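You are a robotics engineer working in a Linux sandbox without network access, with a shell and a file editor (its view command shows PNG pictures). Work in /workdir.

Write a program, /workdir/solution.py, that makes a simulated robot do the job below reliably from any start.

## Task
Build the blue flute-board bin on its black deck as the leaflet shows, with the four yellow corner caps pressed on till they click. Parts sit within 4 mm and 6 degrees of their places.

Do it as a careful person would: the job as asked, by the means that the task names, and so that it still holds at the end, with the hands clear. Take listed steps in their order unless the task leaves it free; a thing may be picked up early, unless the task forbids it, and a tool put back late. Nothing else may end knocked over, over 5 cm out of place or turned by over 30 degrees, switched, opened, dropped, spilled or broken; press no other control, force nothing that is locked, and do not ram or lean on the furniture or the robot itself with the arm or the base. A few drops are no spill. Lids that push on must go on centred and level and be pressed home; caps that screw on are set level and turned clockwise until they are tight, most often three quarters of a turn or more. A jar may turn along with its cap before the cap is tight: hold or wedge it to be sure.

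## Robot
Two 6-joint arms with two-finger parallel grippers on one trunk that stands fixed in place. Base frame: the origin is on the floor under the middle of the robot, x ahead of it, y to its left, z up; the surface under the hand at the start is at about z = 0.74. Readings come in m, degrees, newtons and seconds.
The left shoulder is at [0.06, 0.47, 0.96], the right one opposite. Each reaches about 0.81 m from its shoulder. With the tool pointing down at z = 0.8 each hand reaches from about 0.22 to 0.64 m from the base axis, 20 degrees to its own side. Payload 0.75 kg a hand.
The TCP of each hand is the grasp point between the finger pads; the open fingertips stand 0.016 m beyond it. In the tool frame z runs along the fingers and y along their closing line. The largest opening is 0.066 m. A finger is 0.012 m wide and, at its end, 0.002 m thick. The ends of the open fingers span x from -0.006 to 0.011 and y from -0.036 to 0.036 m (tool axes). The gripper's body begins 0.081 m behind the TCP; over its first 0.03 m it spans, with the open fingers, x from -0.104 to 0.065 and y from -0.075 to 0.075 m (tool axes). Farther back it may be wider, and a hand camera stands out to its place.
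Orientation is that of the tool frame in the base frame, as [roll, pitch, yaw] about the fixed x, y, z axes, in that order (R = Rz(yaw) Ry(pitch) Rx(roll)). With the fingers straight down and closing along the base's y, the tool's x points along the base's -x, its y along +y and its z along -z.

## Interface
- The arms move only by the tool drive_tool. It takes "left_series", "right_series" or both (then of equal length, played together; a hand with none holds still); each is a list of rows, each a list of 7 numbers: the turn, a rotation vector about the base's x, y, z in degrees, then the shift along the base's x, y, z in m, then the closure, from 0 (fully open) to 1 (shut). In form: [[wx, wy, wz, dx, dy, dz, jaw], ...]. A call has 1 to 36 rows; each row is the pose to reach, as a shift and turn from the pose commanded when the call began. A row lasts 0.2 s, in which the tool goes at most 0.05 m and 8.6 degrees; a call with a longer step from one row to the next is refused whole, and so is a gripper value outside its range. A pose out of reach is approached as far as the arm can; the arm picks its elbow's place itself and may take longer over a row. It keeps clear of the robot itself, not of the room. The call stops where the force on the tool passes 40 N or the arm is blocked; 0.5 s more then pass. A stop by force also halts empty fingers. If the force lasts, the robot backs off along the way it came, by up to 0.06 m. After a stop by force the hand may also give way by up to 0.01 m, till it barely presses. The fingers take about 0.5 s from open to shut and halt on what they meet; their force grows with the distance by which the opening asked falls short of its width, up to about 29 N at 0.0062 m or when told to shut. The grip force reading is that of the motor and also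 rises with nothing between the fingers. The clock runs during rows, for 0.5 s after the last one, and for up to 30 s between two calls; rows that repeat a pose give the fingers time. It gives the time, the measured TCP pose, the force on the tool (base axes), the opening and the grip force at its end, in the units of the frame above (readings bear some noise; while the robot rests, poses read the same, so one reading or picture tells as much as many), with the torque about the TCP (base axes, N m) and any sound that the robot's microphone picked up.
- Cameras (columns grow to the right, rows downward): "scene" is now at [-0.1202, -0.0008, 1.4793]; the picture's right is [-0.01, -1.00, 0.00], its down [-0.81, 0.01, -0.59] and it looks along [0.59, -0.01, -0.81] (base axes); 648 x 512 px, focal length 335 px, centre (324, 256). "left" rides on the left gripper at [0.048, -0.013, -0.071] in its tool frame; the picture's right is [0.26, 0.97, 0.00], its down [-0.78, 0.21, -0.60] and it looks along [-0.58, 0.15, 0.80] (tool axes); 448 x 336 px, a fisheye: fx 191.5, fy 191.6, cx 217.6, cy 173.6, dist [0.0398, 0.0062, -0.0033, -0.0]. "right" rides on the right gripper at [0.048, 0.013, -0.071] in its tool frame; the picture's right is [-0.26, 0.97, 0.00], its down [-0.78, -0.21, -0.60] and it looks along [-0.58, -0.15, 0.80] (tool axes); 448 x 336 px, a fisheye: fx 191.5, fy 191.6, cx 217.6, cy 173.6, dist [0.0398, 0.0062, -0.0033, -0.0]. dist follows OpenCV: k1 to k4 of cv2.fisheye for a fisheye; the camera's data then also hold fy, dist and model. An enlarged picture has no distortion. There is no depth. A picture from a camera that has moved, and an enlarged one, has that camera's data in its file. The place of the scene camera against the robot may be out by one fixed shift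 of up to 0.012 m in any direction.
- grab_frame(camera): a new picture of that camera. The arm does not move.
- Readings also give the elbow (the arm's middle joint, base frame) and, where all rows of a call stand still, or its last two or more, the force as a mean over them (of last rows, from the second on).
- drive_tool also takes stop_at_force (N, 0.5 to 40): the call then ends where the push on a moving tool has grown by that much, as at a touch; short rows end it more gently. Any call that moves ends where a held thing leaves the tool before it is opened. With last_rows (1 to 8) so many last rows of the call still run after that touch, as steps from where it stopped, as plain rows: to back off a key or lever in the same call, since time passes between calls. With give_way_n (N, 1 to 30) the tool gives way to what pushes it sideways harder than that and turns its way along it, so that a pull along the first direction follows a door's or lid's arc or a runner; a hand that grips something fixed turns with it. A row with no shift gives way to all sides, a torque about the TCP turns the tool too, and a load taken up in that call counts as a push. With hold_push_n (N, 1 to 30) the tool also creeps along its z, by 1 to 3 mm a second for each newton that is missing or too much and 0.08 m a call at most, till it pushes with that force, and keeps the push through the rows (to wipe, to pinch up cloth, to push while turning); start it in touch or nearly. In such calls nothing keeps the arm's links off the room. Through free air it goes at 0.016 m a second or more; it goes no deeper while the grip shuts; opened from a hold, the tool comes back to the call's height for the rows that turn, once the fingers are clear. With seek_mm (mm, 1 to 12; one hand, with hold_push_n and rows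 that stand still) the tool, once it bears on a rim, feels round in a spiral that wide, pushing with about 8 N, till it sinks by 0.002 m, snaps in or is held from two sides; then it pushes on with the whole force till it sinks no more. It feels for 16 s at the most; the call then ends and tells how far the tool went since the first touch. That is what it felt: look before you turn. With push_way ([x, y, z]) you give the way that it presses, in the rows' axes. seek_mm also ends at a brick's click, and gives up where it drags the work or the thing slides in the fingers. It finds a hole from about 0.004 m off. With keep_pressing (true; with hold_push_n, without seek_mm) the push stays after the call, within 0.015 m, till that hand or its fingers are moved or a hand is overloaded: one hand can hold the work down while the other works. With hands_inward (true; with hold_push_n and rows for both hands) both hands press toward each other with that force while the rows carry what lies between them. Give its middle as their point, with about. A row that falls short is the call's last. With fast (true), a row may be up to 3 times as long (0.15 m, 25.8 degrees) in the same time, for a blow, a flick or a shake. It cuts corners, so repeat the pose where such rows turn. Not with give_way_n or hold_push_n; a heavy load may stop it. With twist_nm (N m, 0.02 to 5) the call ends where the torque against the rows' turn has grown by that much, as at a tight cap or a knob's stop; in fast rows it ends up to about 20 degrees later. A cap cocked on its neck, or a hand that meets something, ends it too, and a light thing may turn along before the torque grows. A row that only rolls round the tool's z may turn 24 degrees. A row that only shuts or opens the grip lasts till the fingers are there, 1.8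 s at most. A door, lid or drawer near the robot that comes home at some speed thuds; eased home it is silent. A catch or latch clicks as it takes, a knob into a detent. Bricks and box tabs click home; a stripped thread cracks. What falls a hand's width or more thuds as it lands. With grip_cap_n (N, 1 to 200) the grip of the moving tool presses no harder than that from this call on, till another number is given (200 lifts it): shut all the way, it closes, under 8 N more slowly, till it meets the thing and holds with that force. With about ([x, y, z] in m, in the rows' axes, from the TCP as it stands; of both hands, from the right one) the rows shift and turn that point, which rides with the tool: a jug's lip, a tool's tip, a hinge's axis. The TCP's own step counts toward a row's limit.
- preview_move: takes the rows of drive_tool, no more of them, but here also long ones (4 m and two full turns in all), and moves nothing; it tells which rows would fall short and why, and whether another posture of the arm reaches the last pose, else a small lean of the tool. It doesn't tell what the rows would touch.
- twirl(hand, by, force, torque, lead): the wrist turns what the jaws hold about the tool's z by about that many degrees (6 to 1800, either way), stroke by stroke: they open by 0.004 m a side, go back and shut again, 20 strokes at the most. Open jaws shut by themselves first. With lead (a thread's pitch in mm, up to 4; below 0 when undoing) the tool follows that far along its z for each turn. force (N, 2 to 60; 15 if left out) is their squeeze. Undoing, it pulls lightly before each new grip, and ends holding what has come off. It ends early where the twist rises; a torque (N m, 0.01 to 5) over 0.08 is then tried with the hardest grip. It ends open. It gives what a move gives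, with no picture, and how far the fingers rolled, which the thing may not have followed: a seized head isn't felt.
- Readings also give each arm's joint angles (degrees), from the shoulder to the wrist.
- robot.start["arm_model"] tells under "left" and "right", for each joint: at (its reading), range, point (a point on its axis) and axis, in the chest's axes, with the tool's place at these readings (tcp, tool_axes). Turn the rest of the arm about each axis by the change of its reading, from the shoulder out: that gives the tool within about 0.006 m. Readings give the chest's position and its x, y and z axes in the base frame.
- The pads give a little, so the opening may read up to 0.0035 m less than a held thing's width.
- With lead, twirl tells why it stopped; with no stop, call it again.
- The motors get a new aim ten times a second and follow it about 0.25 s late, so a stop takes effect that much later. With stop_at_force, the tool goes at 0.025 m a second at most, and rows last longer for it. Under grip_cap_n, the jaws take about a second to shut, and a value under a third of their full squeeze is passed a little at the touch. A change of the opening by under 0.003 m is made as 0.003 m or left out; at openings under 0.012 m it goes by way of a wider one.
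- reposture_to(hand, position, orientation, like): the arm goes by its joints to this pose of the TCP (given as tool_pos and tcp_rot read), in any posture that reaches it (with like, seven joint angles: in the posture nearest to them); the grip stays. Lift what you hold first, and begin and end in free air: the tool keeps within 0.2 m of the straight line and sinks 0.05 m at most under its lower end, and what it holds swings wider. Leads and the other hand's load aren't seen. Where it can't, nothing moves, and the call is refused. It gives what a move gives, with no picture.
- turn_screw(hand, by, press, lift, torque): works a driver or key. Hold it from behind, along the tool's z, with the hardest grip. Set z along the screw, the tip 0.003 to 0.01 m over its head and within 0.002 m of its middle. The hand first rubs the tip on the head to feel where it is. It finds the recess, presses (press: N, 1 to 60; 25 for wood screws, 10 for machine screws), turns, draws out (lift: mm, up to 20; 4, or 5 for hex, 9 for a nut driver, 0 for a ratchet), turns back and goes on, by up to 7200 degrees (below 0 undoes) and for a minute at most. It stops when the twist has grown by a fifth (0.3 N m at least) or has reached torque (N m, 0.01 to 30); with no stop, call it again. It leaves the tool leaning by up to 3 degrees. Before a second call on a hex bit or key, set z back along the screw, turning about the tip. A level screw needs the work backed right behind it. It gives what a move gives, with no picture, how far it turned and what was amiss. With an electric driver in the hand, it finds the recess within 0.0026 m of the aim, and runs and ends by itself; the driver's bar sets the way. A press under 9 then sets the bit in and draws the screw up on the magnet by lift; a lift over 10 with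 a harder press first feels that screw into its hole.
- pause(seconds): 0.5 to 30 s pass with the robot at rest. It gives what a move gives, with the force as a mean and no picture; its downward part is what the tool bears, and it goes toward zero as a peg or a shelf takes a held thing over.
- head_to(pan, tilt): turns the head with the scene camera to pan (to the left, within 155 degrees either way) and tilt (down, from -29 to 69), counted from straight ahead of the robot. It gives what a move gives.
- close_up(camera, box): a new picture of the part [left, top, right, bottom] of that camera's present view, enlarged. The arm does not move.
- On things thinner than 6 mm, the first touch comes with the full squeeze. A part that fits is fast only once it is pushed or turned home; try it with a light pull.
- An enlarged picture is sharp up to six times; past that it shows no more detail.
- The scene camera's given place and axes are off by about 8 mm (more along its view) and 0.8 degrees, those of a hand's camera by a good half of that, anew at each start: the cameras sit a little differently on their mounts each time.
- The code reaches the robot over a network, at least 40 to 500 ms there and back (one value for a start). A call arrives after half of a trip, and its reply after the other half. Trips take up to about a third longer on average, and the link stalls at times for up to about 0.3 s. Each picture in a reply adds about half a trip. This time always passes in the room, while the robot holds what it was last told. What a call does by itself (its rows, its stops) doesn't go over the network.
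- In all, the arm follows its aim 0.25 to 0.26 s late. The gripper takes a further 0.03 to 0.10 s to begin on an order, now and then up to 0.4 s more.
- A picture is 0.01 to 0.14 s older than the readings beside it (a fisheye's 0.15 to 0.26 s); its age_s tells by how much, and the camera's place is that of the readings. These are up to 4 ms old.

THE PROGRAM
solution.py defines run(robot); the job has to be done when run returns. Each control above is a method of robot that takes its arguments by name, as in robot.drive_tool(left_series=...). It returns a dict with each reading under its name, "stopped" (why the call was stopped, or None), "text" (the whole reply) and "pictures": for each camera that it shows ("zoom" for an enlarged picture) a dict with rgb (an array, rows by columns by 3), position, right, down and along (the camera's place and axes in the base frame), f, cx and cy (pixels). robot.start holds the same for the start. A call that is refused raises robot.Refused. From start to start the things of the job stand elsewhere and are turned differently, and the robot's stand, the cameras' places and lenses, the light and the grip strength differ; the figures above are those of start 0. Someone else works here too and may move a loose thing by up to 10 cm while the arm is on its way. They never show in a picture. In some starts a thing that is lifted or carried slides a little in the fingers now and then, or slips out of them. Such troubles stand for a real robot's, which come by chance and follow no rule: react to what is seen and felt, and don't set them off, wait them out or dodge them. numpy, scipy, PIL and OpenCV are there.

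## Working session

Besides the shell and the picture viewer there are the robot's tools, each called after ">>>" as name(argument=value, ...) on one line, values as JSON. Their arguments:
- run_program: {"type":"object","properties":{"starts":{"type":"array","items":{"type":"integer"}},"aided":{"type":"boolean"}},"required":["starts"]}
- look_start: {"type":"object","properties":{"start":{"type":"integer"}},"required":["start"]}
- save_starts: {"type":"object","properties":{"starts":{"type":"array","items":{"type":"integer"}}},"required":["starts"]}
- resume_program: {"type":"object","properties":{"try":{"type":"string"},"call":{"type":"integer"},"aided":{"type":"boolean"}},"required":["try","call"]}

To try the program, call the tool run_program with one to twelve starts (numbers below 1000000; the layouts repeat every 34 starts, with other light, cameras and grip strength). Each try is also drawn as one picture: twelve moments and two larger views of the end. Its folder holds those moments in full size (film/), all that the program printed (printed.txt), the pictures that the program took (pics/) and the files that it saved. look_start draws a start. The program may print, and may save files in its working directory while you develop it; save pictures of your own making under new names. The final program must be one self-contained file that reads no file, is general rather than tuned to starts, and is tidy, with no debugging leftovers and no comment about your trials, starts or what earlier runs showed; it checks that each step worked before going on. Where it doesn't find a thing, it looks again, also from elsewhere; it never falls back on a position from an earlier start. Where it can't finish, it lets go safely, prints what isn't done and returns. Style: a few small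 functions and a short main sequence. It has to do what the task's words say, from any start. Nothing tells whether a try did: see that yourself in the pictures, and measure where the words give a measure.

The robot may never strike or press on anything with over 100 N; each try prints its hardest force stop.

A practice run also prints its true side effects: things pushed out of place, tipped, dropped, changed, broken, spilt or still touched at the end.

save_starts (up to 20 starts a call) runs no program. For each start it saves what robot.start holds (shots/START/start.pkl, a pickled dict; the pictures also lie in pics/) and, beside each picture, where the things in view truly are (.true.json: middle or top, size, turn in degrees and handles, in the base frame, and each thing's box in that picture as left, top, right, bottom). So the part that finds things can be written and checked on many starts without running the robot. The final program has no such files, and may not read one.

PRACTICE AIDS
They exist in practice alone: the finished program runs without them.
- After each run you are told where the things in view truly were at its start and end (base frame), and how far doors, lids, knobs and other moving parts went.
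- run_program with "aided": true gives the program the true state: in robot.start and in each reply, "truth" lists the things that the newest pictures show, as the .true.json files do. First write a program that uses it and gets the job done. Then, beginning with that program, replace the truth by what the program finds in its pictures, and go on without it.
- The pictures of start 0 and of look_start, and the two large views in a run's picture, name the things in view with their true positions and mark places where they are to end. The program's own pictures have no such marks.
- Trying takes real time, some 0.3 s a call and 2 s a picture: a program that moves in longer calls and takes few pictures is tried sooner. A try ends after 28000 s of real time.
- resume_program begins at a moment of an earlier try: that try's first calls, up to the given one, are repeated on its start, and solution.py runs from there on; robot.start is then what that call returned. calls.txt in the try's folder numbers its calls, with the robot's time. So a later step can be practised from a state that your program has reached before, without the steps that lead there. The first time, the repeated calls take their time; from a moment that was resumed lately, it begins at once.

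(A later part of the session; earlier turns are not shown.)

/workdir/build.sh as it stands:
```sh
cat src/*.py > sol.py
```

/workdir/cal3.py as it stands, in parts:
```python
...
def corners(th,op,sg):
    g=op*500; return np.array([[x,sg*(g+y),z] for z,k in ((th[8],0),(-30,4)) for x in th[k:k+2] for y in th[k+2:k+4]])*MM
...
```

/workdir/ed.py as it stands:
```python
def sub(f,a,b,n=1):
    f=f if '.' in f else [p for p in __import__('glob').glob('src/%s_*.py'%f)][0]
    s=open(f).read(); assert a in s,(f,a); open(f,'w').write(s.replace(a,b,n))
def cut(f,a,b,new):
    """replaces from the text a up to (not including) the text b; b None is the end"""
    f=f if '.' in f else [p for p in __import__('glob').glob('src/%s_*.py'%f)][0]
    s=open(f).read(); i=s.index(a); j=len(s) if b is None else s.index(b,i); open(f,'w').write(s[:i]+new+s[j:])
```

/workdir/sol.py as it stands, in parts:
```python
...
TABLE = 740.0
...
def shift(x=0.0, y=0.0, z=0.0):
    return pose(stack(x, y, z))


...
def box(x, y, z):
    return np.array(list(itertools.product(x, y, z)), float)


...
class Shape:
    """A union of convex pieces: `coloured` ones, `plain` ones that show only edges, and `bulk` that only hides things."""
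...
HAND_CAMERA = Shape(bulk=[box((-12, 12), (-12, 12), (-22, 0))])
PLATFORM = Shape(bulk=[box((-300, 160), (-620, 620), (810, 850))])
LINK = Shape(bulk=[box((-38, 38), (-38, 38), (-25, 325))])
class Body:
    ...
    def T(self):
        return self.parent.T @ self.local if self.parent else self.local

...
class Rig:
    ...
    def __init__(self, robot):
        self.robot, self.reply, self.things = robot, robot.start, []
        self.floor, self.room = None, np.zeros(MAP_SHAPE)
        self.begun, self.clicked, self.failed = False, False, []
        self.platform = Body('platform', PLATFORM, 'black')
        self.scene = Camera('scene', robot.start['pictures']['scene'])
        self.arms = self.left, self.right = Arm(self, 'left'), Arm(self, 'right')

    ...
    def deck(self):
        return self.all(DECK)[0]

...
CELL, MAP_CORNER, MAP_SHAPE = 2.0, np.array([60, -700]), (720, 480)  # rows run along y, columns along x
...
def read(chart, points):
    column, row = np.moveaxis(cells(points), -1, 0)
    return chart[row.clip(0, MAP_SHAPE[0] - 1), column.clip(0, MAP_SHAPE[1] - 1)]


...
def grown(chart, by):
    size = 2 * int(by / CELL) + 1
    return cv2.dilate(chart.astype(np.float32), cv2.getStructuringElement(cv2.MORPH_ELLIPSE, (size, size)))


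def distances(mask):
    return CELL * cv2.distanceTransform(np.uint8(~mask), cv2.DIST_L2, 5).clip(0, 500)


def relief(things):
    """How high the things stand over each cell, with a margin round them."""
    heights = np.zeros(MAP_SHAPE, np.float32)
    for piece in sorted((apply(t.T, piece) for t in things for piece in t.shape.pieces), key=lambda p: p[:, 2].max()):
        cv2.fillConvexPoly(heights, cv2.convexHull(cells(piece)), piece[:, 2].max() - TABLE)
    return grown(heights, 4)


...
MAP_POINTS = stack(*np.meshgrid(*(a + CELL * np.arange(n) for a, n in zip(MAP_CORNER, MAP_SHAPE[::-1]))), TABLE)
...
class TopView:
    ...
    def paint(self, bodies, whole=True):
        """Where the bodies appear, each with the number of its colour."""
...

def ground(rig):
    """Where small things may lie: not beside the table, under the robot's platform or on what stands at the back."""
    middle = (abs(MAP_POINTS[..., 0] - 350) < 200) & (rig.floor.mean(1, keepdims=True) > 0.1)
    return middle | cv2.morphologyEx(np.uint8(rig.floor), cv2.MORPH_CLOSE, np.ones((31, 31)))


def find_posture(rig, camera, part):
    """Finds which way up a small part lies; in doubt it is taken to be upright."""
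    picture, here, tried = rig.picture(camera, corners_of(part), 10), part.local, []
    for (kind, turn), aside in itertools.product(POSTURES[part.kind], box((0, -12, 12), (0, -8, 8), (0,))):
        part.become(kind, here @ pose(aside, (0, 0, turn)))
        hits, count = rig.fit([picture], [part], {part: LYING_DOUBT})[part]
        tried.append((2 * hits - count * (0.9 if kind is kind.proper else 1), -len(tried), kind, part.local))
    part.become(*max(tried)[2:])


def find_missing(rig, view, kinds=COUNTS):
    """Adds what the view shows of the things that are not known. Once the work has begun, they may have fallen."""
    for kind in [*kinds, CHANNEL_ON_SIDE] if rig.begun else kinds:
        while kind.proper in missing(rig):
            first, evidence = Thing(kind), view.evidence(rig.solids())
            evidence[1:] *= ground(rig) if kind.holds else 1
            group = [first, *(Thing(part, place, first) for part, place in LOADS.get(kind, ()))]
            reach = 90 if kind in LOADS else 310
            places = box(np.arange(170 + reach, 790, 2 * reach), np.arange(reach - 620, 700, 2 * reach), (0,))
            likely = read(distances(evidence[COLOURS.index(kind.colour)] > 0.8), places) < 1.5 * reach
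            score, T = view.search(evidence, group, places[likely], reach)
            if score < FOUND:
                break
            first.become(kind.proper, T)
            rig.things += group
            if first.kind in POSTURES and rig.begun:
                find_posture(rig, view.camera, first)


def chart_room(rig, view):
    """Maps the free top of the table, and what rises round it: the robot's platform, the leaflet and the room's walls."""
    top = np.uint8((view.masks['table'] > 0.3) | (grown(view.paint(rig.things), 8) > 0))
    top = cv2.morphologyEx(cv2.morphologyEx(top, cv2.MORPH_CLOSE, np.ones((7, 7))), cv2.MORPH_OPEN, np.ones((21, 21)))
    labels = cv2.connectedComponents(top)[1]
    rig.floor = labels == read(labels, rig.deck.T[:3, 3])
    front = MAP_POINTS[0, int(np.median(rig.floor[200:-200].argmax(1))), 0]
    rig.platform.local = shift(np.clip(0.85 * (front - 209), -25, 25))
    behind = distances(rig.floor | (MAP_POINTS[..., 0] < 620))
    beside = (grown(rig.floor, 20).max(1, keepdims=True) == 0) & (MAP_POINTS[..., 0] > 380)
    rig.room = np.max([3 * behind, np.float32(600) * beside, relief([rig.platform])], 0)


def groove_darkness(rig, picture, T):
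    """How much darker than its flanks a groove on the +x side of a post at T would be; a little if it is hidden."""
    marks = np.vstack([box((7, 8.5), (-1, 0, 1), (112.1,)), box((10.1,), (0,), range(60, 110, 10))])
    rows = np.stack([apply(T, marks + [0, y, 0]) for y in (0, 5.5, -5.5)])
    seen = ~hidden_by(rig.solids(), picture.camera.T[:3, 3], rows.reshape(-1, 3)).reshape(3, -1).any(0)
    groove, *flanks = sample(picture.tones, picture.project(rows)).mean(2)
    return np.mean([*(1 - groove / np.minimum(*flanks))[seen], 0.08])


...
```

```bash
cd /workdir && cat src/g_planning.py src/i_main.py
```

```text
# ---------------------------------------------------------------- planning

FINGER_SKIN = FINGERS[0].skin(10)
GRIPPER_SKIN = np.vstack([GRIPPER.skin(14) * [1.08, 1.04, 1] + [0, 0, 4], box((36, 50, 68), (-28, -10, 10, 28), (-63, -95))])
GRIP_COST = 3.0
Way = namedtuple('Way', 'arm part grasp seat cost tilt', defaults=[0])


def gripper_skin(kind):
    """Points on the gripper as it is opened for that kind of part."""
    finger = FINGER_SKIN + [0, kind.width / 2 + 10, 0]
    return np.float32(np.vstack([finger, finger * [1, -1, 1], GRIPPER_SKIN]))


def has_room(poses, kind, heights):
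    """Whether the gripper stays above the relief at each pose."""
    points = spread(np.float32(poses), gripper_skin(kind))
    return (points[..., 2] - TABLE > read(heights, points)).all(-1)


def strain(arm, poses, exact=False):
    """What each pose costs the arm; infinite where it is out of reach. `exact` work needs a bent elbow and wrist."""
    costs, near = np.full(len(poses), np.inf), norm(arm.wrist(poses), axis=1) < 640
    if near.any():
        aims = arm.corrected(poses[near], inv(arm.error))
        span, (_, rise, _, roll, pitch, twist) = norm(arm.wrist(aims), axis=1), abs(arm.inverse(aims)).T
        cost = (1 + 3 * exact) * (2 * ramp(span, 555, 595) ** 2 + ramp(pitch, 40, 18) ** 2 + 2 * ramp(rise, 74, 80) ** 2)
        cost += ramp(span, 390, 250) + ramp(roll, 45, 110) + 2 * ramp(twist, 80, 150)
        fine = (span > 160) & (span < 595) & (rise < 80) & (pitch > 18) & (pitch < 118) & (roll < 110) & (twist < 150)
        costs[near] = np.where(fine, cost, np.inf)
    return costs


def surroundings(rig, *without):
    """The relief of all that is not on the deck."""
    return np.maximum(rig.room, relief(t for t in rig.things if not (t.rides_on(rig.deck) or rig.holder(t) or t in without)))


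def tilted(grasp, angle, height):
    """A grasp, tilted sideways about the line along the part at that height and raised as much as a fingertip dips."""
    return shift(z=height + np.abs(angle) / 4) @ spin(x=angle) @ shift(z=-height) @ grasp


def grudge(arm, grasp):
    """An extra cost for a grasp that has just led to trouble."""
    return 2 * sum(way.arm is arm and way.grasp is grasp for way in arm.rig.failed)


def picks(rig, part):
    """The arms and grasps that can take a part, the deck aside; each with the tilt sideways that suits it best."""
    if rig.holder(part):
        return [Way(rig.holder(part), part, inv(part.T) @ rig.holder(part).hand.T, None, 0)]
    kind, heights, found = part.kind, surroundings(rig, part), []
    for arm, (grasp, cost) in itertools.product(rig.arms, kind.holds):
        poses = part.T @ tilted(grasp, kind.tilts, grasp[2, 3])
        costs = np.where(has_room(poses, kind, heights), cost + strain(arm, poses) + np.abs(kind.tilts) / 4, np.inf)
        if costs.min() < np.inf:
            found.append(Way(arm, part, grasp, None, costs.min() + grudge(arm, grasp), kind.tilts[costs.argmin()]))
    return found


def ways_to(rig, kind, seats):
    """All ways to take a part of that kind and set it in one of the seats."""
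    parts = [t for t in rig.all(kind) if t.seat is None]
    parts = [t for t in parts if rig.holder(t)] or [t for t in parts if t.parent is rig.deck] or parts
    places, built = np.concatenate([seat @ kind.twins for seat in seats]), relief(rig.on(rig.deck))
    return [way._replace(seat=seat) for part in parts for way in picks(rig, part)
            for seat in places[has_room(rig.deck.T @ places @ way.grasp, kind, built)]]


def costs_with(ways, decks):
    """What each way costs with the deck at each of the poses."""
    known = {}
    for way in ways:
        tool = way.seat @ shift(z=way.part.kind.gates[0]) @ way.grasp
        key = way.arm, (tool.round(2) + 0.0).tobytes()
        if key not in known:
            known[key] = np.float32(strain(way.arm, decks @ tool, exact=True))
        yield way.cost + known[key]


def best_way(rig, ways, deck, margin=0):
    """The cheapest way that has room both at the part and at its seat with the deck at that pose, and its cost."""
    costs = np.ravel(list(costs_with(ways, deck[None])))
    built, around = grown(relief(rig.on(rig.deck)), margin), grown(surroundings(rig), margin)
    for k in np.argsort(costs)[:np.isfinite(costs).sum()]:
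        way = ways[k]
        if (has_room(deck @ way.seat @ way.grasp, way.part.kind, around)
                and has_room(rig.deck.T @ inv(deck) @ way.part.T @ way.grasp, way.part.kind, built)):
            return way, costs[k]
    return None, np.inf


def gaps(poses, points, mask):
    """How far the points stay from the mask under each pose."""
    chart = distances(mask)
    return np.concatenate([read(chart, spread(some, points)).min(1) for some in np.array_split(poses, 20)])


def footprint(kind):
    low, high = kind.shape.corners.min(0), kind.shape.corners.max(0)
    return box(*(np.linspace(low[k], high[k], int((high - low)[k] / 22) + 2) for k in (0, 1)), (0,))


def deck_poses(rig):
    """The deck's present pose and all others that have room, with a price for coming near other things."""
    own, points = relief([rig.deck]) > 0, footprint(DECK)
    fixed = relief(rig.on(*rig.all(STAND)) + rig.on(*rig.all(RACK))) > 0
    barred = fixed | (grown(rig.floor | own, 16) == 0) | (rig.room > 0)
    poses = on_table(*box(range(210, 700, 18), range(-400, 450, 18), range(0, 360, 9)).T)
    poses = poses[read(distances(barred), poses[:, :3, 3]) > 85]
    poses = np.concatenate([[rig.deck.T], poses[gaps(poses, points, barred) > 7]])
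    to_fixed, to_loose = gaps(poses, points, barred), gaps(poses, points, relief(rig.loose()) > 0)
    return poses, 1.5 * ramp(to_fixed, 30, 5) + ramp(to_loose, 30, 5) + 6 * (to_loose < 5)


def handles(rig):
    """The ways to take hold of the deck, by a sill or by a part that is in it."""
    found = []
    for part in rig.on(rig.deck):
        heights = relief(t for t in rig.on(rig.deck) if t is not part)
        for grasp, cost in part.kind.handles:
            tool = part.T @ grasp
            if has_room(tool, part.kind, heights) and read(heights, tool[:3, 3]) < tool[2, 3] - TABLE:
                found += [Way(arm, part, grasp, inv(rig.deck.T) @ part.T, cost + 2 * grudge(arm, grasp))
                          for arm in rig.arms if not rig.on(arm.grip)]
    return found


def drag_graph(rig, poses, prices, holds):
    """Nodes are the deck's poses, first at rest and then once for each handle; links take hold, drag or let go."""
    count, around, links = len(poses), surroundings(rig), []
    marks = np.hstack([poses[:, :2, 3], 120 * poses[:, :2, 0]])
    pairs = cKDTree(marks).query_pairs(28, output_type='ndarray')
    a, b = np.vstack([pairs, pairs[:, ::-1]]).T
    lengths = norm(marks[a] - marks[b], axis=1) / 200
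    for k, way in enumerate(holds, 1):
        tools = poses @ way.seat @ way.grasp
        costs = strain(way.arm, tools)
        for some in np.array_split(np.flatnonzero(np.isfinite(costs)), 10):
            costs[some[~has_room(tools[some], way.part.kind, around)]] = np.inf
        fine = np.isfinite(costs)
        nodes, steps = np.flatnonzero(fine), fine[a] & fine[b]
        links += [(GRIP_COST + (way.cost + costs[nodes]) / 2, nodes, k * count + nodes),
                  (0.01 + prices[nodes], k * count + nodes, nodes),
                  (lengths[steps] * (1 + 3 * prices + costs)[b[steps]], k * count + a[steps], k * count + b[steps])]
    weights, sources, targets = (np.concatenate(column) for column in zip(*links))
    return csr_matrix((weights, (sources, targets)), shape=[count * (len(holds) + 1)] * 2)


def best_drag(rig, ways):
    """The handle and path of the first drag toward the best pose for the open seats; none if the deck is there."""
    (poses, prices), holds = deck_poses(rig), handles(rig)
    efforts, before = dijkstra(drag_graph(rig, poses, prices, holds), indices=0, return_predecessors=True)
    goals = np.flatnonzero(np.isfinite(efforts[:len(poses)]))
    goals = goals[::len(goals) // 2500 + 1]
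    by_seat = {}
    for way, costs in zip(ways, costs_with(ways, poses[goals])):
        key = tuple(way.seat[:3, 3].round())
        by_seat[key] = np.minimum(by_seat.get(key, np.inf), costs)
    costs = np.array(list(by_seat.values()))
    totals = efforts[goals] + costs.min(0) + np.minimum(costs - np.nan_to_num(costs.min(0)), GRIP_COST).sum(0)
    for node in goals[np.argsort(totals)[:min(300, np.isfinite(totals).sum())]]:
        if best_way(rig, ways, poses[node], 10 * (node > 0))[0]:
            trail = []
            while node > 0:
                trail, node = [divmod(node, len(poses))] + trail, before[node]
            first = list(itertools.takewhile(lambda step: step[0], trail))
            return (holds[first[0][0] - 1], poses[[step[1] for step in first]]) if first else (None, None)
    raise Trouble('the deck cannot be brought within reach')


def way_aside(rig, part, path):
    """A way to lay a small part down well away from the deck's path and from all other things."""
    busy = (surroundings(rig, part) > 0) | ~rig.floor
    busy[tuple(cells(spread(path, footprint(DECK))).reshape(-1, 2).T[::-1])] = True
    spots = on_table(*box(range(220, 700, 20), range(-640, 660, 20), range(0, 360, 30)).T)
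    room = gaps(spots, footprint(part.kind), busy)
    spots, room = spots[room > 15], room[room > 15]
    prices = 4 * ramp(room, 60, 15) + 4 * ramp(abs(spots[:, 1, 3]), 450, 100) + 2 * ramp(spots[:, 0, 3], 520, 700)
    built, around = relief(rig.on(rig.deck)), np.maximum(surroundings(rig, part), relief(rig.on(rig.deck)))
    for way in sorted(picks(rig, part), key=lambda way: way.cost):
        costs = prices + strain(way.arm, spots @ way.grasp)
        for spot in spots[np.argsort(costs)[:min(50, np.isfinite(costs).sum())]]:
            if has_room(part.T @ way.grasp, part.kind, built) and has_room(spot @ way.grasp, part.kind, around):
                return way._replace(seat=spot)
    return None


def way_across(giver, part):
    """The other hand's grasp on a fallen part that one hand holds, and the part's pose in the air for it."""
    kind, taker = part.kind.proper, giver.rig.arms[giver is giver.rig.left]
    held = inv(part.T @ part.kind.rest) @ giver.hand.T
    towards, lean, twist = box(range(-135, 136, 15), range(30, 91, 12), range(-120, 121, 15)).T
    places = box((380, 440, 500), (-60, 0, 60), (1030, 1080))
    tools = (pose(places)[:, None] @ grip_pose(towards, lean) @ spin(z=twist)).reshape(-1, 4, 4)

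    def effort(arm, poses):
        """The camera should face the deck, to keep its bearings."""
        eyes = poses @ arm.camera.local
        aside = arccos((unit(arm.rig.deck.T[:3, 3] - eyes[:, :3, 3]) * eyes[:, :3, 2]).sum(1))
        return strain(arm, poses, exact=True) + 6 * ramp(aside, 20, 80)

    own = effort(giver, tools)
    airs, own = tools[own < 6] @ inv(held), own[own < 6]
    other, ways = cKDTree(apply(held, gripper_skin(part.kind))), []
    for grasp, cost in kind.holds:
        gap = other.query(spread(shift(z=range(0, 61, 15)) @ grasp, gripper_skin(kind)))[0].min()
        if gap > 12:
            costs = own + cost + 3 * ramp(gap, 35, 12) + grudge(taker, grasp) + effort(taker, airs @ grasp)
            costs += strain(taker, airs @ shift(z=80) @ grasp)
            ways.append(Way(taker, part, grasp, airs[costs.argmin()], costs.min()))
    if not any(way.cost < np.inf for way in ways):
        raise Trouble(f'the {part.name} cannot be turned over')
    return min(ways, key=lambda way: way.cost)


def in_the_way(rig, path):
    """The small parts that the deck would push on its path."""
    points = spread(path, footprint(DECK))
    return [part for part in rig.loose() if read(relief([part]), points).any()]


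# ---------------------------------------------------------------- the job

def open_seats(rig):
    """The kind of part that is next, and its seats that are still empty."""
    for kind, seats in STEPS:
        seats = [seat for seat in seats if all(norm((seat - part.seat)[:3, 3]) > 4 for part in rig.seated(kind))]
        if seats:
            return kind, seats
    return None, []


def put_away(rig, kinds):
    """Lays down what the hands hold of these kinds, and finds it anew as it then lies."""
    for part in [part for part in rig.things if rig.holder(part) and part.kind.proper in kinds]:
        rig.holder(part).grip.local = np.eye(4)
        way = way_aside(rig, part, rig.deck.T[None])
        if way:
            lay_down(way.arm, part, way.seat)
            rig.things.remove(part)
            take_stock(rig)


def advance(rig, kind, seats):
    """Sets one part, or moves the deck or a small part in its way so that one can be set."""
    put_away(rig, (CHANNEL, CAP))
    ways = ways_to(rig, kind, seats)
    if not ways:
        rig.things = [thing for thing in rig.things if thing.parent or thing.kind.proper is not kind]
        look_around(rig)
        raise Trouble(f'no {kind.name} can be taken')
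    way, cost = best_way(rig, ways, rig.deck.T)
    handle, path = best_drag(rig, ways) if not way or cost > min(way.cost for way in ways) + 1.5 else (None, None)
    if not handle:
        if not rig.holder(way.part):
            take(way)
        return insert(way.arm, way.part, way.seat) if way.part.kind is kind else turn_over(way.arm, way.part)
    for part in in_the_way(rig, path):
        aside = way_aside(rig, part, path)
        if aside and not rig.on(aside.arm.grip):
            take(aside)
            return lay_down(aside.arm, part, aside.seat)
    return drag(handle, path)


def back_off(rig):
    """After trouble, each hand keeps a part that it still holds and opens on anything else."""
    for arm in rig.arms:
        for part in rig.on(arm.grip):
            if arm.opening < part.kind.width - 3:
                rig.things.remove(part)
        if not rig.on(arm.grip):
            arm.open_to(arm.opening + 15 * (arm.closure == 1))


def take_stock(rig):
    first = rig.floor is None
    for arm in rig.arms:
        park(arm)
    survey(rig)
    if first:
        look_around(rig)
    return open_seats(rig)


def give_up(rig):
    """Sets down what the hands hold, takes them clear and tells what is left to do."""
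    with suppress(Trouble, rig.robot.Refused):
        put_away(rig, [kind for kind, _ in STEPS])
        for arm in rig.arms:
            park(arm)
    left = [f'{len(seats) - len(rig.seated(kind))} {kind.name}' for kind, seats in STEPS if len(seats) > len(rig.seated(kind))]
    print('Not finished. Still to be set:', ', '.join(left))


def run(robot):
    rig, troubles = Rig(robot), 0
    for arm in rig.arms:
        calibrate(arm)
    for _ in range(80):
        try:
            kind, seats = take_stock(rig)
            if not seats:
                return print('The bin is built.')
            advance(rig, kind, seats)
            troubles, rig.failed = 0, []
        except (Trouble, robot.Refused) as trouble:
            print('Trouble:', trouble)
            back_off(rig)
            troubles += 1
            if troubles == 5:
                break
    give_up(rig)
```

```bash
cd /workdir && cat src/h_handling.py; cat trace_run.py; cat t5.py; cat lg.sh ed.py
```

```text
# ---------------------------------------------------------------- handling

HAND_DOUBT, FIRST_DOUBT, MOUNT_DOUBT = (3, 3, 3, 1, 1, 1), (15, 15, 12, 4, 4, 4), (4, 4, 8, 0.5, 0.5, 0.5)
HELD_DOUBT, SEATED_DOUBT = (3, 0.7, 3, 0.8, 3, 0.8), (0.2, 0.2, 0.3, 0.5, 0.5, 0.3)
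SEEN, WELL_SEEN = 0.42, 0.6


def calibrate(arm):
    """Finds how the hand's camera sits from the fingers in its picture, over a background that shows them."""
    nominal = arm.camera.local
    arm.anchor()
    for step in (0, 50, 50, 50):
        arm.move(shift(y=step * np.sign(arm.shoulder[1])) @ arm.hand.T)
        matches = arm.rig.fit([arm.rig.picture(arm.camera)], arm.fingers, {arm.camera: MOUNT_DOUBT}, 12)
        if all(share(matches, finger) > 0.5 for finger in arm.fingers):
            return
        arm.camera.local = nominal


def get_bearings(arm):
    """Finds where the hand truly is from all that its camera sees; returns that picture.

    The readings of a hand that leans far over are farther out, so the scene camera looks at its fingers as well.
    """
    rig, starts, tried = arm.rig, [arm.hand.local, arm.reading], []
    pictures, bodies = [rig.picture(arm.camera)], [thing for thing in rig.things if not rig.holder(thing)]
    if arm.hand.T[2, 2] > -0.6:
        pictures.append(rig.picture(rig.scene, corners_of(*arm.fingers), 20))
        bodies += arm.fingers
        starts += list(arm.reading @ pose(turn=5 * np.vstack([np.eye(3), -np.eye(3)])))
    for arm.hand.local in starts:
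        matches = [rig.fit(pictures, bodies, {arm.hand: FIRST_DOUBT}, reach) for reach in (30, 10)][-1]
        tried.append((share(matches, *bodies), len(tried), arm.hand.local))
    rig.accept({arm.hand: max(tried)[2]})
    return pictures[0]


def between_jaws(T):
    """What the shut jaws leave of a small pose in the tool's axes: a slide and a turn along their faces."""
    return pose(T[:3, 3] * [1, 0, 1], turn_between(np.eye(4), T) * [0, 1, 0])


def find_ends(rig, pictures, part, slides):
    """A long part that has slid lengthwise still lies on its old edges, so these slides are tried; gives how far it is."""
    here, tried = part.local, []
    doubt = np.r_[0.3 + np.ptp(slides[:, :3, 3], axis=0) / len(slides) / 2, 0.1, 0.1, 0.1]
    for slide in (np.eye(4), *slides):
        part.local = here @ slide
        hits, count = rig.fit(pictures, [part], {part: doubt})[part]
        tried.append((2 * hits - count * (1 if tried else 0.9), -len(tried), part.local))
    _, number, best = max(tried)
    part.local = best if number else here
    return norm((part.local - here)[:3, 3])


def look(arm, groups, spots, reach=0, others=(), also=()):
    """Measures the hand, what it holds and some groups of things in close views of the spots; each group must show."""
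    rig, bodies = arm.rig, [*itertools.chain(*groups), *others]
    pictures = [rig.picture(arm.camera), rig.picture(arm.camera, spots), rig.picture(rig.scene, spots)]
    posts = [post for post in rig.seated(POST) if post in bodies]
    rig.accept({arm.grip: between_jaws(arm.grip.local), **{post: post.seat for post in posts}})
    free = {arm.hand: HAND_DOUBT, (rig.holder(bodies[0]) or arm).hand: HAND_DOUBT, arm.grip: HELD_DOUBT,
            **doubts(rig, bodies), **dict.fromkeys(posts, SEATED_DOUBT), **dict(also)}
    if reach > 4 and bodies[0].kind is POST and rig.holder(bodies[0]):
        find_ends(rig, pictures[:2], bodies[0], shift(z=range(-36, 0, 4)))
    best = before = {body: body.local for body in free}
    best_share = SEEN
    for wide, more in ((reach, 1), (10, 2), (25, 4)):
        matches = rig.fit(pictures, bodies, {body: [d * more if d >= 1 else d for d in free[body]] for body in free}, wide)
        least = min(share(matches, *group) for group in groups)
        if least > best_share:
            best, best_share = {body: body.local for body in free}, least + 0.1
        rig.accept(before)
        if least > WELL_SEEN:
            break
    rig.accept(best)
    if best is before:
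        raise Trouble(f'the {min(groups, key=lambda group: share(matches, *group))[0].name} is not where it was')
    if reach > 4 and bodies[0].kind.proper is CHANNEL and find_ends(rig, pictures, bodies[0], shift(range(-90, 91, 15))) > 10:
        raise Trouble('the channel has slid')


def travel(arm, T):
    """Goes up, across and down, so that the fingers and what they hold clear everything."""
    if norm(arm.clear(arm.hand.T) - arm.hand.T) > 3:
        arm.move(arm.clear(arm.hand.T))
    arm.anchor()
    arm.follow(arm.swing(arm.clear(T)))
    arm.move(T)


def park(arm):
    side = np.sign(arm.shoulder[1])
    rest = placed(grip_pose(-20 * side), (250, 400 * side, 1130))
    if norm(rest - arm.hand.T) > 20:
        travel(arm, rest)


def look_around(rig):
    """Seeks the things that are missing with the hands' cameras, from one place after another."""
    for (x, y, towards), arm in itertools.product([(330, 220, -100), (480, 260, -45), (310, 420, -70)], rig.arms[::-1]):
        if missing(rig) and not rig.on(arm.grip):
            side = np.sign(arm.shoulder[1])
            arm.open_to(OPENING)
            travel(arm, placed(grip_pose(towards * side), (x, y * side, 980)))
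            find_missing(rig, TopView([get_bearings(arm)]))
            park(arm)


def grip(arm, part, grasp, tilt=0):
    """Comes down on a part, looking again as it nears, and shuts the fingers on it.

    Where the arm is too short to come straight, it comes with a tilt and tips the part toward itself on its foot.
    """
    rig, approach = arm.rig, tilted(grasp, tilt, grasp[2, 3])
    rig.failed.append(Way(arm, part, grasp, None, 0))
    group = rig.on(rig.deck) if part.rides_on(rig.deck) else [part]
    near = [thing for thing in rig.things if thing not in group and norm((thing.T - part.T)[:2, 3]) < 250]
    spots = apply(part.T @ grasp, box((-45, 45), (-30, 30), (-15, 45)))
    arm.open_to(part.kind.width + 20)
    travel(arm, arm.clear(part.T @ shift(z=60) @ approach))
    get_bearings(arm)
    look(arm, [group], spots, 8, near)
    for height in (30, 0):
        arm.settle(part.T @ shift(z=height) @ approach, 1.5)
        look(arm, [group], spots, 5 * (height > 0), near)
    arm.settle(part.T @ tilted(grasp, tilt * HAND / (HAND + grasp[2, 3]), 0), 1)
    arm.open_to(0)
    arm.grip.local = np.eye(4)
    if abs(arm.opening - part.kind.width + 1) > 2.5:
        raise Trouble(f'the {part.name} is not between the fingers')


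def let_go(arm, kind):
    arm.open_to(kind.width + 18)
    arm.move(shift(z=40) @ arm.hand.T, 12)


def carry_to(arm, part, T):
    """Where the hand must be for the part to be at T."""
    return T @ inv(part.T) @ arm.hand.T


def attach(arm, part, grasp):
    part.parent, part.seat, part.local = arm.grip, None, between_jaws(inv(arm.hand.T) @ part.T @ grasp) @ inv(grasp)


def take(way):
    """Grips a part and draws it up, first out from under the robot's platform if it reaches there.

    A loose part that is not found is forgotten, so that it is sought anew.
    """
    arm, part = way.arm, way.part
    try:
        grip(arm, part, way.grasp, way.tilt)
    except Trouble:
        if not part.parent:
            arm.rig.things.remove(part)
        raise
    under = corners_of(arm.rig.platform)[:, 0].max() + 20 - corners_of(part)[:, 0].min() if not part.parent else 0
    attach(arm, part, way.grasp)
    arm.rig.begun = True
    if under > 0:
        arm.move(shift(under, 0, 6) @ arm.hand.T, 8, free=False)
    arm.move(carry_to(arm, part, part.T @ shift(z=45)), 8)
    look(arm, [[part]], corners_of(part), 6)


def turn_over(giver, part):
    """Passes a fallen part to the other hand, which takes it by its top; the hand that is left empty draws back."""
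    way, fallen = way_across(giver, part), part.kind
    travel(giver, carry_to(giver, part, way.seat @ inv(fallen.rest)))
    get_bearings(giver)
    part.become(fallen.proper, part.local @ fallen.rest)
    empty = way.arm
    try:
        grip(way.arm, part, way.grasp)
        attach(way.arm, part, way.grasp)
        empty = giver
    except Trouble:
        part.become(fallen, part.local @ inv(fallen.rest))
        raise
    finally:
        empty.open_to(fallen.width + 18)
        empty.move(empty.hand.T @ shift(z=-70), 12)
        park(empty)


def lay_down(arm, part, spot):
    travel(arm, carry_to(arm, part, spot @ shift(z=40)))
    get_bearings(arm)
    arm.move(carry_to(arm, part, spot @ shift(z=8)), 4, free=False)
    arm.move(carry_to(arm, part, spot @ shift(z=-6)), 2, free=False)
    part.parent, part.local = None, spot
    let_go(arm, part.kind)


def place_of(rig, seat):
    """Where a seat on the deck is, shifted as the tops of the posts beside it lean."""
    beside = [post for post in rig.seated(POST) if norm((post.seat - seat)[:2, 3]) < 110]
    leans = [(post.local - post.seat)[:2] @ [0, 0, 112, 1] for post in beside]
    return rig.deck.T @ shift(*np.mean(leans or [(0, 0)], 0)) @ seat


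def over(arm, part, seat, height):
    return carry_to(arm, part, place_of(arm.rig, seat) @ shift(z=height))


def offset(arm, part, seat, reach=0):
    """How far each corner of a held part's foot is from where it belongs, in the seat's axes."""
    rig, foot = arm.rig, part.kind.foot
    spots = np.vstack([apply(part.T, foot), apply(rig.deck.T @ seat @ shift(z=part.kind.gates[0]), foot)])
    look(arm, [[part], rig.on(rig.deck)], spots, reach)
    return apply(inv(place_of(rig, seat)) @ part.T, foot) - foot


def lower(arm, part, seat, gate):
    """Lowers a part into a gate, sliding off an end that catches; tells whether it has entered."""
    arm.move(over(arm, part, seat, max(gate - 8, 2)), 2, free=False)
    heights = offset(arm, part, seat)[:, 2]
    if heights.min() + 3 < gate - 3 < heights.max():
        aside = -4 * np.sign(part.kind.foot[heights.argmax(), 0]) * part.T[:3, 0] * [1, 1, 0]
        arm.move(shift(*aside) @ arm.hand.T, 1, free=False)
        arm.move(shift(z=-8) @ arm.hand.T, 2, free=False)
        heights = offset(arm, part, seat)[:, 2]
    return heights.max() < gate - 3


def engage(arm, part, seat, gate):
    """Lines a held part up just above a gate, by sight, till it enters."""
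    for attempt in range(10):
        arm.move(over(arm, part, seat, gate + 20), 15)
        arm.move(over(arm, part, seat, gate + 4), 2)
        if abs(offset(arm, part, seat)[:, :2]).max() < 0.8 + 0.15 * attempt and lower(arm, part, seat, gate):
            return
    raise Trouble(f'the {part.name} does not enter its seat')


def push_home(arm, part, seat):
    """Slides an entered part down and presses till it is seen to be home or, if it is a cap, till it clicks."""
    if (inv(arm.rig.deck.T @ seat) @ part.T)[2, 3] > 8:
        arm.move(over(arm, part, seat, 3), 5, free=False)
    for force, allowed in ((10, 2), (15, 2.5), (20, 3), (26, 4), (32, 6)):
        arm.press(force)
        if arm.rig.clicked if part.kind is CAP else offset(arm, part, seat, 4)[:, 2].max() < allowed:
            return
    raise Trouble(f'the {part.name} does not go home')


def check_seated(arm, part):
    """Measures a part that has been let go in its seat; one that stands off it counts as not set."""
    rig, corners = arm.rig, part.shape.corners
    look(arm, [[part], [t for t in rig.on(rig.deck) if t is not part]], corners_of(part), also={part: (1.5, 1.5, 3, 1, 1, 1)})
    misses = apply(part.local, corners) - apply(part.seat, corners)
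    if max(*abs(misses[:, 2]), norm(misses.mean(0))) > 3 and part.kind is not CAP:
        part.seat = None
        raise Trouble(f'the {part.name} stands off its seat')
    part.local = part.seat


def insert(arm, part, seat):
    rig = arm.rig
    travel(arm, arm.clear(over(arm, part, seat, part.kind.gates[0] + 35)))
    get_bearings(arm)
    offset(arm, part, seat, 8)
    rig.clicked = False
    for gate in part.kind.gates:
        engage(arm, part, seat, gate)
    push_home(arm, part, seat)
    part.parent, part.local, part.seat = rig.deck, seat, seat
    let_go(arm, part.kind)
    check_seated(arm, part)


def drag(way, path):
    """Slides the deck along a path by one of its handles."""
    arm, deck = way.arm, way.arm.rig.deck
    grip(arm, way.part, way.grasp)
    held = inv(deck.T) @ arm.hand.T
    joints = np.array([arm.joints, *(arm.joints_for(T @ held) for T in path[1:])])
    joints[1:-1] = (joints[:-2] + joints[1:-1] + joints[2:]) / 3
    arm.follow([a + (b - a) * t for a, b in zip(joints, joints[1:]) for t in (1 / 3, 2 / 3, 1)], free=False)
    arm.press(5)
    T = arm.hand.T @ inv(held)
    deck.local = on_table(*T[:2, 3], heading(T[:3, 0]))
    let_go(arm, way.part.kind)
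"""runs sol.run with logging; resumes when RESUME is set"""
import os
os.environ['OMP_NUM_THREADS']=os.environ['OPENBLAS_NUM_THREADS']='1'
import sys,time,traceback,numpy as np,cv2,sol as S,dbg,off
from dbg import log
cv2.setNumThreads(1)
def v6(T): return np.r_[T[:3,3],S.turn_between(np.eye(4),T)].round(1).tolist()
def flat(T): return '(%.0f,%.0f,%.0f)'%(*T[:2,3],S.heading(T[:3,0]))
def wrap(name,before=None,after=None):
    f=getattr(S,name)
    def g(*a,**k):
        if before: before(*a,**k)
        r=f(*a,**k)
        if after: after(r,*a,**k)
        return r
    setattr(S,name,g)
def way(w): return '%s %s %s lean %.0f head %.0f tilt %d cost %.1f'%(w.arm.side,w.part.name,flat(w.part.T),S.arccos(-w.grasp[2,2]),S.heading(-(w.part.T@w.grasp)[:3,0]),w.tilt,w.cost)
def check(rig):
    """compares the model with the truth, when aided"""
    tr=rig.robot.truth
    if not tr: return
    bad=[]; T=[(t,b) for t in tr for b in off.things_of([t])]; pairs=[]
    for t,b in T:
        c=[m for m in rig.things if m.shape is b.shape]
        if c: pairs.append((t,b,min(c,key=lambda m:S.norm(S.apply(m.T,m.shape.middle)-1000*np.array(t['centre'])))))
        else: bad.append('missing '+b.name)
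    P=np.array([S.apply(m.T,m.shape.middle) for t,b,m in pairs]); Q=1000*np.array([t['centre'] for t,b,m in pairs]); ok=S.norm(P-Q,axis=1)<45
    for _ in range(3):
        R=S.Rotation.align_vectors((Q[ok]-Q[ok].mean(0))*[1,1,0],(P[ok]-P[ok].mean(0))*[1,1,0])[0]; E=R.apply(P-P[ok].mean(0))+Q[ok].mean(0)-Q; E[:,2]=P[:,2]-Q[:,2]; d=S.norm(E,axis=1); ok=d<max(5,np.median(d)*2)
    yaw=R.as_rotvec(degrees=True)[2]
    for (t,b,m),e in zip(pairs,E):
        per={S.POST:360,S.CAP:1}.get(b.kind,180); a=(S.heading(m.T[:3,0])+yaw-t['yaw']+per/2)%per-per/2
        if S.norm(e)>4 or abs(a)>4 or t.get('tilt',0)>2: bad.append('%s%s e%s a%.0f tilt%s'%(b.name,flat(b.T),e.round().tolist(),a,t.get('tilt')))
    if bad: log('  DIFFERS',bad)
def trace():
    wrap('survey',lambda rig:dbg.keep(S,rig),lambda r,rig:check(rig))
    wrap('take',lambda w:log('TAKE',way(w)))
    wrap('drag',lambda w,p:log('DRAG',way(w),flat(p[0]),'->',flat(p[-1]),len(p)))
    wrap('lay_down',lambda arm,part,spot:log('LAY',part.name,flat(spot)))
    wrap('insert',lambda arm,part,seat:log('INSERT',part.name,flat(seat),'joints',arm.joints_for(S.over(arm,part,seat,0)).round().astype(int).tolist()))
    wrap('offset',None,lambda r,arm,part,seat,*a:log('  offset',v6(S.inv(S.place_of(arm.rig,seat))@part.T),'grip',v6(arm.grip.local)[::2],'lean',v6(S.inv(arm.rig.deck.T@seat)@S.place_of(arm.rig,seat))[:2],'Fz',arm.force[2]))
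    wrap('find_posture',None,lambda r,rig,c,p:log('POSTURE',p.name,flat(p.T),p.kind.width,p.kind is p.kind.proper))
    wrap('way_across',None,lambda w,g,p:log('ACROSS',w.arm.side,'cost %.1f'%w.cost,v6(w.seat)))
    wrap('let_go',lambda arm,kind:None)
    k0=S.look
    def look(arm,groups,*a,**k):
        k0(arm,groups,*a,**k)
        for p in k.get('also',()): log('  seated',v6(S.inv(p.seat)@p.local))
    S.look=look
    f0=S.Arm.follow
    def follow(self,path,*a,**k):
        f0(self,path,*a,**k)
        if os.path.exists('/workdir/v/JOINTS'): log('    E',(path[-1]-self.joints).round(2),'mm',(self.reading-self.forward(path[-1])[2])[:3,3].round(1))
    S.Arm.follow=follow
    p0=S.Arm.press; F=[]; y0=S.Arm.play
    def play(self,c,*a,**k):
        q=self.joints; r=y0(self,c,*a,**k); F.append(self.force.tolist())
        if os.path.exists('/workdir/v/JOINTS'): log('    J moved',(self.joints-q).round(2),'lead',(self.inverse(self.command)-self.joints).round(2),'learnt',self.learnt[:,:3].round(2).tolist(),'F',self.force)
        return r
    S.Arm.play=play
    def press(self,f): z=self.hand.T[2,3]; p0(self,f); log('  press',f,'sank %.1f'%(z-self.hand.T[2,3]),'F',F[-2],'opening %.1f'%self.opening)
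    S.Arm.press=press
    t0=S.Trouble.__init__
    def init(self,*a): t0(self,*a); log('TROUBLE',*a)
    S.Trouble.__init__=init
def run(robot,resume=None):
    trace()
    if resume:
        robot,rig=dbg.resume(S,robot,*resume); S.Rig.__new__=lambda *a:rig; S.Rig.__init__=lambda *a:None; S.calibrate=lambda a:None
    else: robot=dbg.hook(S,robot)
    if os.path.exists('/workdir/v/HOOK.py'): exec(open('/workdir/v/HOOK.py').read(),dict(globals(),robot=robot))
    if os.path.exists('/workdir/v/STOP'):
        n=[int(open('/workdir/v/STOP').read())]; a0=S.advance
        def advance(*a):
            n[0]-=1
            try: a0(*a)
            finally:
                if n[0]<=0: raise SystemExit
        S.advance=advance
    try: S.run(robot)
    except SystemExit: pass
    except Exception: log(traceback.format_exc()); raise
"""replays the recorded surveys"""
import os
os.environ['OMP_NUM_THREADS']=os.environ['OPENBLAS_NUM_THREADS']='1'
import dbg,sol as S,numpy as np,cv2,pickle,time,glob,json,sys,trace_run as TR
from sol import *
ALL=[0,1,3,5,6,8,9,12,16,17,18,19]
S.Rig.clicked=False; S.Rig.begun=False; S.Rig.failed=[]; S.Rig.platform=Body('platform',PLATFORM,'black')
def state(run,call='*'):
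    names=dbg.named(S); names['robot']=None
    class Un(pickle.Unpickler):
        def persistent_load(s,k): return names[k]
    return Un(open(glob.glob(f'runs/{run}/state_{call}.pkl')[0],'rb')).load()
def replay(s,hands=True):
    rig=state(f'018_start{s}'); rec=pickle.load(open(f'runs/018_start{s}/survey.pkl','rb'))
    class R: truth=json.load(open(f'shots/{s}/pics/000_scene.true.json'))['things']
    rig.platform=Body('platform',PLATFORM,'black'); rig.robot=R; cams={'scene':rig.scene,'left':rig.left.camera,'right':rig.right.camera}; shown=[]
    def picture(camera,*a):
        name,data,reply=rec.pop(0); assert name==camera.name; shown.append(Picture(cams[name],data)); return shown[-1]
    rig.picture=picture; parked=rec[0][2]; survey(rig); first=[k.name for k in missing(rig)]
    while rec and hands and missing(rig):
        name,_,reply=rec[0]; rig.take(reply); arm=getattr(rig,name); seek_from_hand(arm) if hasattr(S,'seek_from_hand') else find_missing(rig,TopView([get_bearings(arm)]))
    rig.take(parked); rig.shown=shown
    return rig,first
if __name__=='__main__':
    TR.log=lambda *a:print('   ',*a)
    g0=S.groove_darkness; D=[]
    def g(*a): D.append(g0(*a)); return D[-1]
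    S.groove_darkness=g
    s0=TopView.search; SC=[]
    def se(self,ev,group,*a): r=s0(self,ev,group,*a); SC.extend(['%s%.2f'%(group[0].name[:2],r[0])]*int(a[-1]!=130)); return r
    TopView.search=se
    for s in list(map(int,sys.argv[1:])) or ALL:
        t=time.time(); SC.clear(); rig,first=replay(s); d=np.array(D[-16:]).reshape(4,4); p=np.sort(np.array(D[-32:]).reshape(4,4,2).sum(2).T,1)
        print(s,'%.0fs'%(time.time()-t),first,'platform %.0f'%rig.platform.local[0,3],'margins',(p[:,3]-p[:,2]).round(2),' '.join(SC)); TR.check(rig)
        SC.clear(); c=dict(COUNTS); COUNTS[CAP]+=1; COUNTS[CHANNEL]+=1; find_missing(rig,TopView(rig.shown[:3])); COUNTS.update(c); print('      false',SC)
#!/bin/sh
# lg.sh run from to [f]: log lines between calls; f keeps the fits
awk -F'[][ ]' -v a=$2 -v b=$3 '$2>=a && $2<=b' runs/$1*/log.txt | { [ -n "$4" ] && cat || grep -v 'fit#'; } | sed 's/^\[\([0-9]*\) [0-9]*s\] */\1 /; s/, / /g' | cut -c1-${W:-170}
def sub(f,a,b,n=1):
    f=f if '.' in f else [p for p in __import__('glob').glob('src/%s_*.py'%f)][0]
    s=open(f).read(); assert a in s,(f,a); open(f,'w').write(s.replace(a,b,n))
def cut(f,a,b,new):
    """replaces from the text a up to (not including) the text b; b None is the end"""
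    f=f if '.' in f else [p for p in __import__('glob').glob('src/%s_*.py'%f)][0]
    s=open(f).read(); i=s.index(a); j=len(s) if b is None else s.index(b,i); open(f,'w').write(s[:i]+new+s[j:])
```

```bash
cd /workdir && rm -f v/STOP && ls shots | tr '\n' ' '; cat t30.py; python - <<'E'
import cv2,numpy as np
ims=[]
for s in (6,5,12,19):
    im=cv2.imread(f'shots/{s}/pics/000_scene.png'); cv2.putText(im,str(s),(10,30),0,1,(0,0,255),2); ims.append(im)
cv2.imwrite('v/m.png',np.vstack([np.hstack(ims[:2]),np.hstack(ims[2:])]))
E
```

```text
0 1 10 11 12 13 14 15 16 17 18 19 2 3 4 5 6 7 8 9 from t5 import *
rig=state('047_start6',1210)
ims=[]
for n in (268,272):
    pics,bodies,free,solids,_=dbg.load(S,'runs/047_start6/ov/%03d.pkl'%n); v=TopView(pics); ev=v.evidence(solids)
    px=pics[0].project(MAP_POINTS); rgb=sample(pics[0].rgb,px)*pics[0].shows(px)[...,None]
    c=(slice(170,440),slice(0,150))
    ims+=[rgb[c][...,::-1]]+[np.repeat(np.uint8(255*a[c])[...,None],3,2) for a in (ev[0]+1,ev[2])]
    for kind in (CHANNEL,CHANNEL_ON_SIDE):
        s,T=v.search(ev,[Thing(kind)],[(200,-117,0)],100); print(n,kind.width,round(s,2),TR.flat(T))
cv2.imwrite('v/m.png',cv2.resize(np.hstack(ims).astype(np.uint8),None,fx=2,fy=2))
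```

View /workdir/v/m.png

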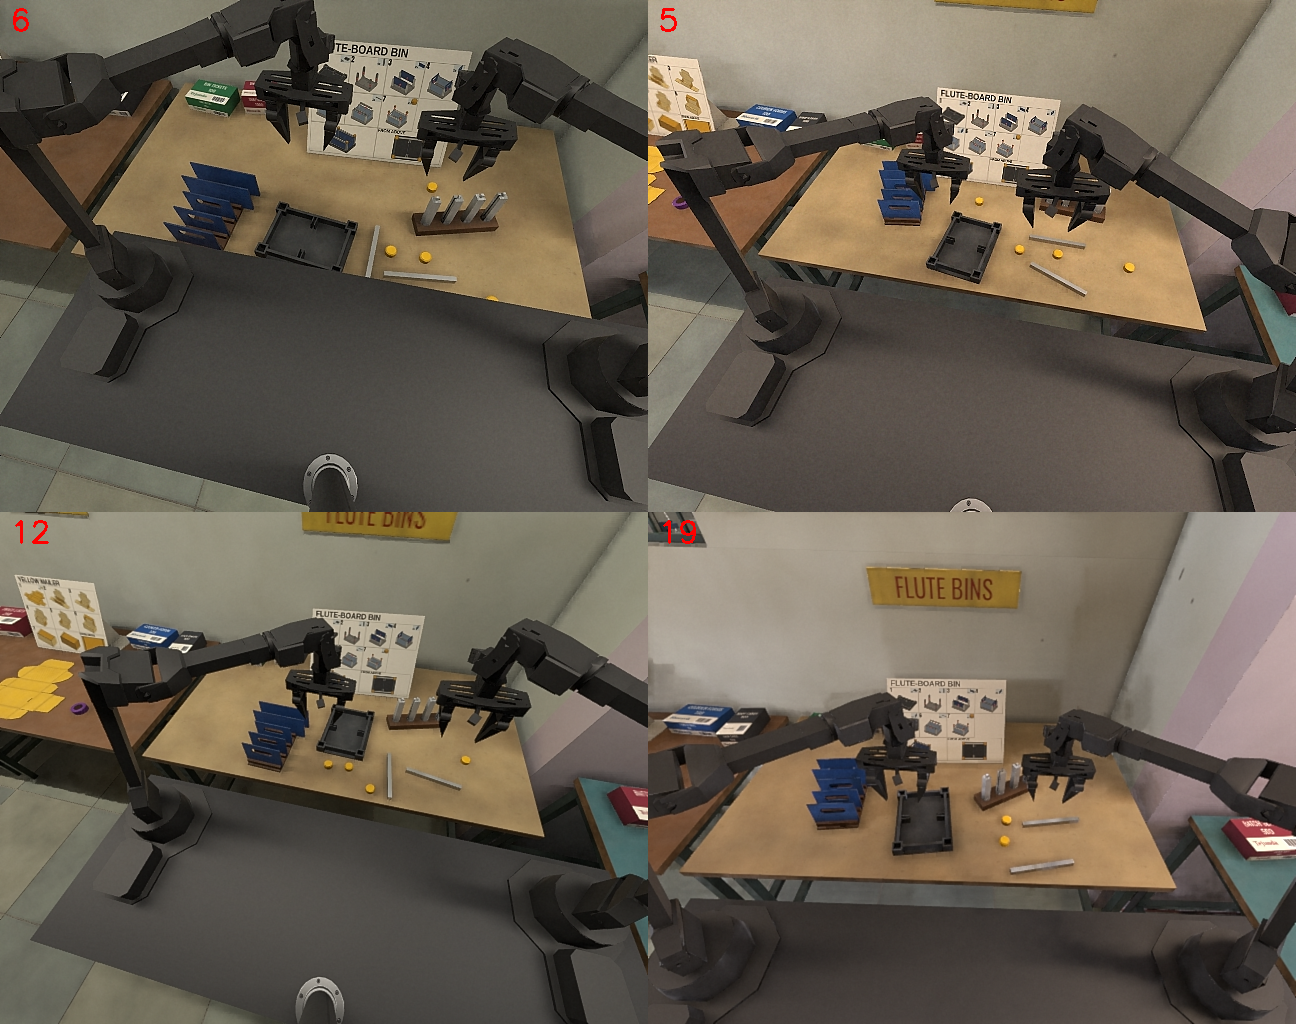

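```bash
cd /workdir && python - <<'E'
from ed import *
sub('a',"PLATFORM = Shape(bulk=[box((-300, 160), (-620, 620), (810, 850))])","PLATFORM = Shape(bulk=[box((-300, 180), (-620, 620), (786, 831))])")
cut('f','def ground(rig):','def find_posture','')
sub('f',"evidence[1:] *= ground(rig) if kind.holds else 1","evidence[1:] *= rig.ground if kind.holds else 1")
cut('f','def chart_room(rig, view):','def groove_darkness','''def chart_room(rig, view):
    """Maps the table's free top, the ground where small things may lie unseen, and what rises round it."""
    top = np.uint8((view.masks['table'] > 0.3) | (grown(view.paint(rig.things), 8) > 0))
    top = cv2.morphologyEx(cv2.morphologyEx(top, cv2.MORPH_CLOSE, np.ones((7, 7))), cv2.MORPH_OPEN, np.ones((21, 21)))
    labels, x = cv2.connectedComponents(top)[1], MAP_POINTS[..., 0]
    rig.floor = labels == read(labels, rig.deck.T[:3, 3])
    front, (rim, _, height) = x[0, int(np.median(rig.floor[200:-200].argmax(1)))], PLATFORM.corners.max(0)
    gap = np.interp(height, (TABLE, view.eye[2]), (front, view.eye[0])) - rim  # between the robot's platform and the table
    rig.platform.local = shift(np.clip(gap, -20, 10))
    rig.ground = (x > (front if gap > 20 else 150)) & (x < 550) & (rig.floor.mean(1, keepdims=True) > 0.1)
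    rig.ground |= cv2.morphologyEx(np.uint8(rig.floor), cv2.MORPH_CLOSE, np.ones((31, 31))) > 0
    beside = (grown(rig.floor, 20).max(1, keepdims=True) == 0) & (x > 380)
    rig.room = np.max([3 * distances(rig.floor | (x < 620)), np.float32(600) * beside, relief([rig.platform])], 0)


''')
sub('c',"self.floor, self.room = None, np.zeros(MAP_SHAPE)","self.floor, self.ground, self.room = None, None, np.zeros(MAP_SHAPE)")
E
sh build.sh; time python t5.py 2>&1 | cut -c1-260
```

```text
0 13s [] platform 4 margins [0.08 0.07 0.07 0.12] ra0.77 de0.94 st0.79 ca0.84 ca0.81 ca0.82 ca0.59 ch0.81 ch0.75
      false ['ca0.00', 'ch0.20']
1 14s ['cap'] platform -11 margins [0.07 0.07 0.07 0.07] ra0.79 de0.93 st0.84 ca0.83 ca0.79 ca0.75 ca0.00 ch0.78 ch0.72 ca0.00 ca0.56
      false ['ca0.00', 'ch0.16']
3 13s [] platform 4 margins [0.07 0.06 0.07 0.07] ra0.78 de0.93 st0.82 ca0.85 ca0.83 ca0.79 ca0.80 ch0.74 ch0.69
      false ['ca0.00', 'ch0.15']
5 14s [] platform 10 margins [0.06 0.06 0.09 0.07] ra0.74 de0.94 st0.83 ca0.84 ca0.82 ca0.82 ca0.82 ch0.78 ch0.73
      false ['ca0.00', 'ch0.17']
6 15s ['cap'] platform -1 margins [0.07 0.07 0.07 0.06] ra0.69 de0.85 st0.82 ca0.84 ca0.80 ca0.80 ca0.22 ch0.80 ch0.68 ca0.22 ca0.76
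      DIFFERS ['channel(285,-16,-2) e[5.0, 0.0, 0.0] a-0 tilt0']
      false ['ca0.00', 'ch0.16']
8 13s [] platform -6 margins [0.07 0.07 0.07 0.07] ra0.76 de0.94 st0.85 ca0.83 ca0.82 ca0.82 ca0.83 ch0.84 ch0.77
      false ['ca0.00', 'ch0.16']
9 13s [] platform 2 margins [0.07 0.07 0.07 0.11] ra0.76 de0.92 st0.85 ca0.83 ca0.79 ca0.81 ca0.76 ch0.81 ch0.72
      false ['ca0.00', 'ch0.15']
12 14s [] platform 10 margins [0.07 0.07 0.06 0.07] ra0.77 de0.90 st0.80 ca0.84 ca0.82 ca0.82 ca0.82 ch0.74 ch0.79
      false ['ca0.00', 'ch0.20']
16 16s [] platform 10 margins [0.06 0.07 0.07 0.07] ra0.79 de0.91 st0.78 ca0.83 ca0.81 ca0.82 ca0.66 ch0.79 ch0.77
      false ['ca0.00', 'ch0.16']
17 14s [] platform 6 margins [0.06 0.07 0.07 0.07] ra0.78 de0.92 st0.81 ca0.85 ca0.85 ca0.84 ca0.58 ch0.81 ch0.57
      false ['ca0.00', 'ch0.18']
18 20s ['cap'] platform 10 margins [0.07 0.07 0.07 0.07] ra0.67 de0.86 st0.72 ca0.84 ca0.81 ca0.84 ca0.37 ch0.80 ch0.74 ca0.37 ca0.24 ca0.24 ca0.68
      false ['ca0.00', 'ch0.16']
19 16s [] platform 10 margins [0.06 0.07 0.06 0.06] ra0.79 de0.91 st0.79 ca0.86 ca0.83 ca0.84 ca0.78 ch0.72 ch0.70
      false ['ca0.00', 'ch0.16']
real	3m1.747s
user	2m56.815s
sys	0m2.152s
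```

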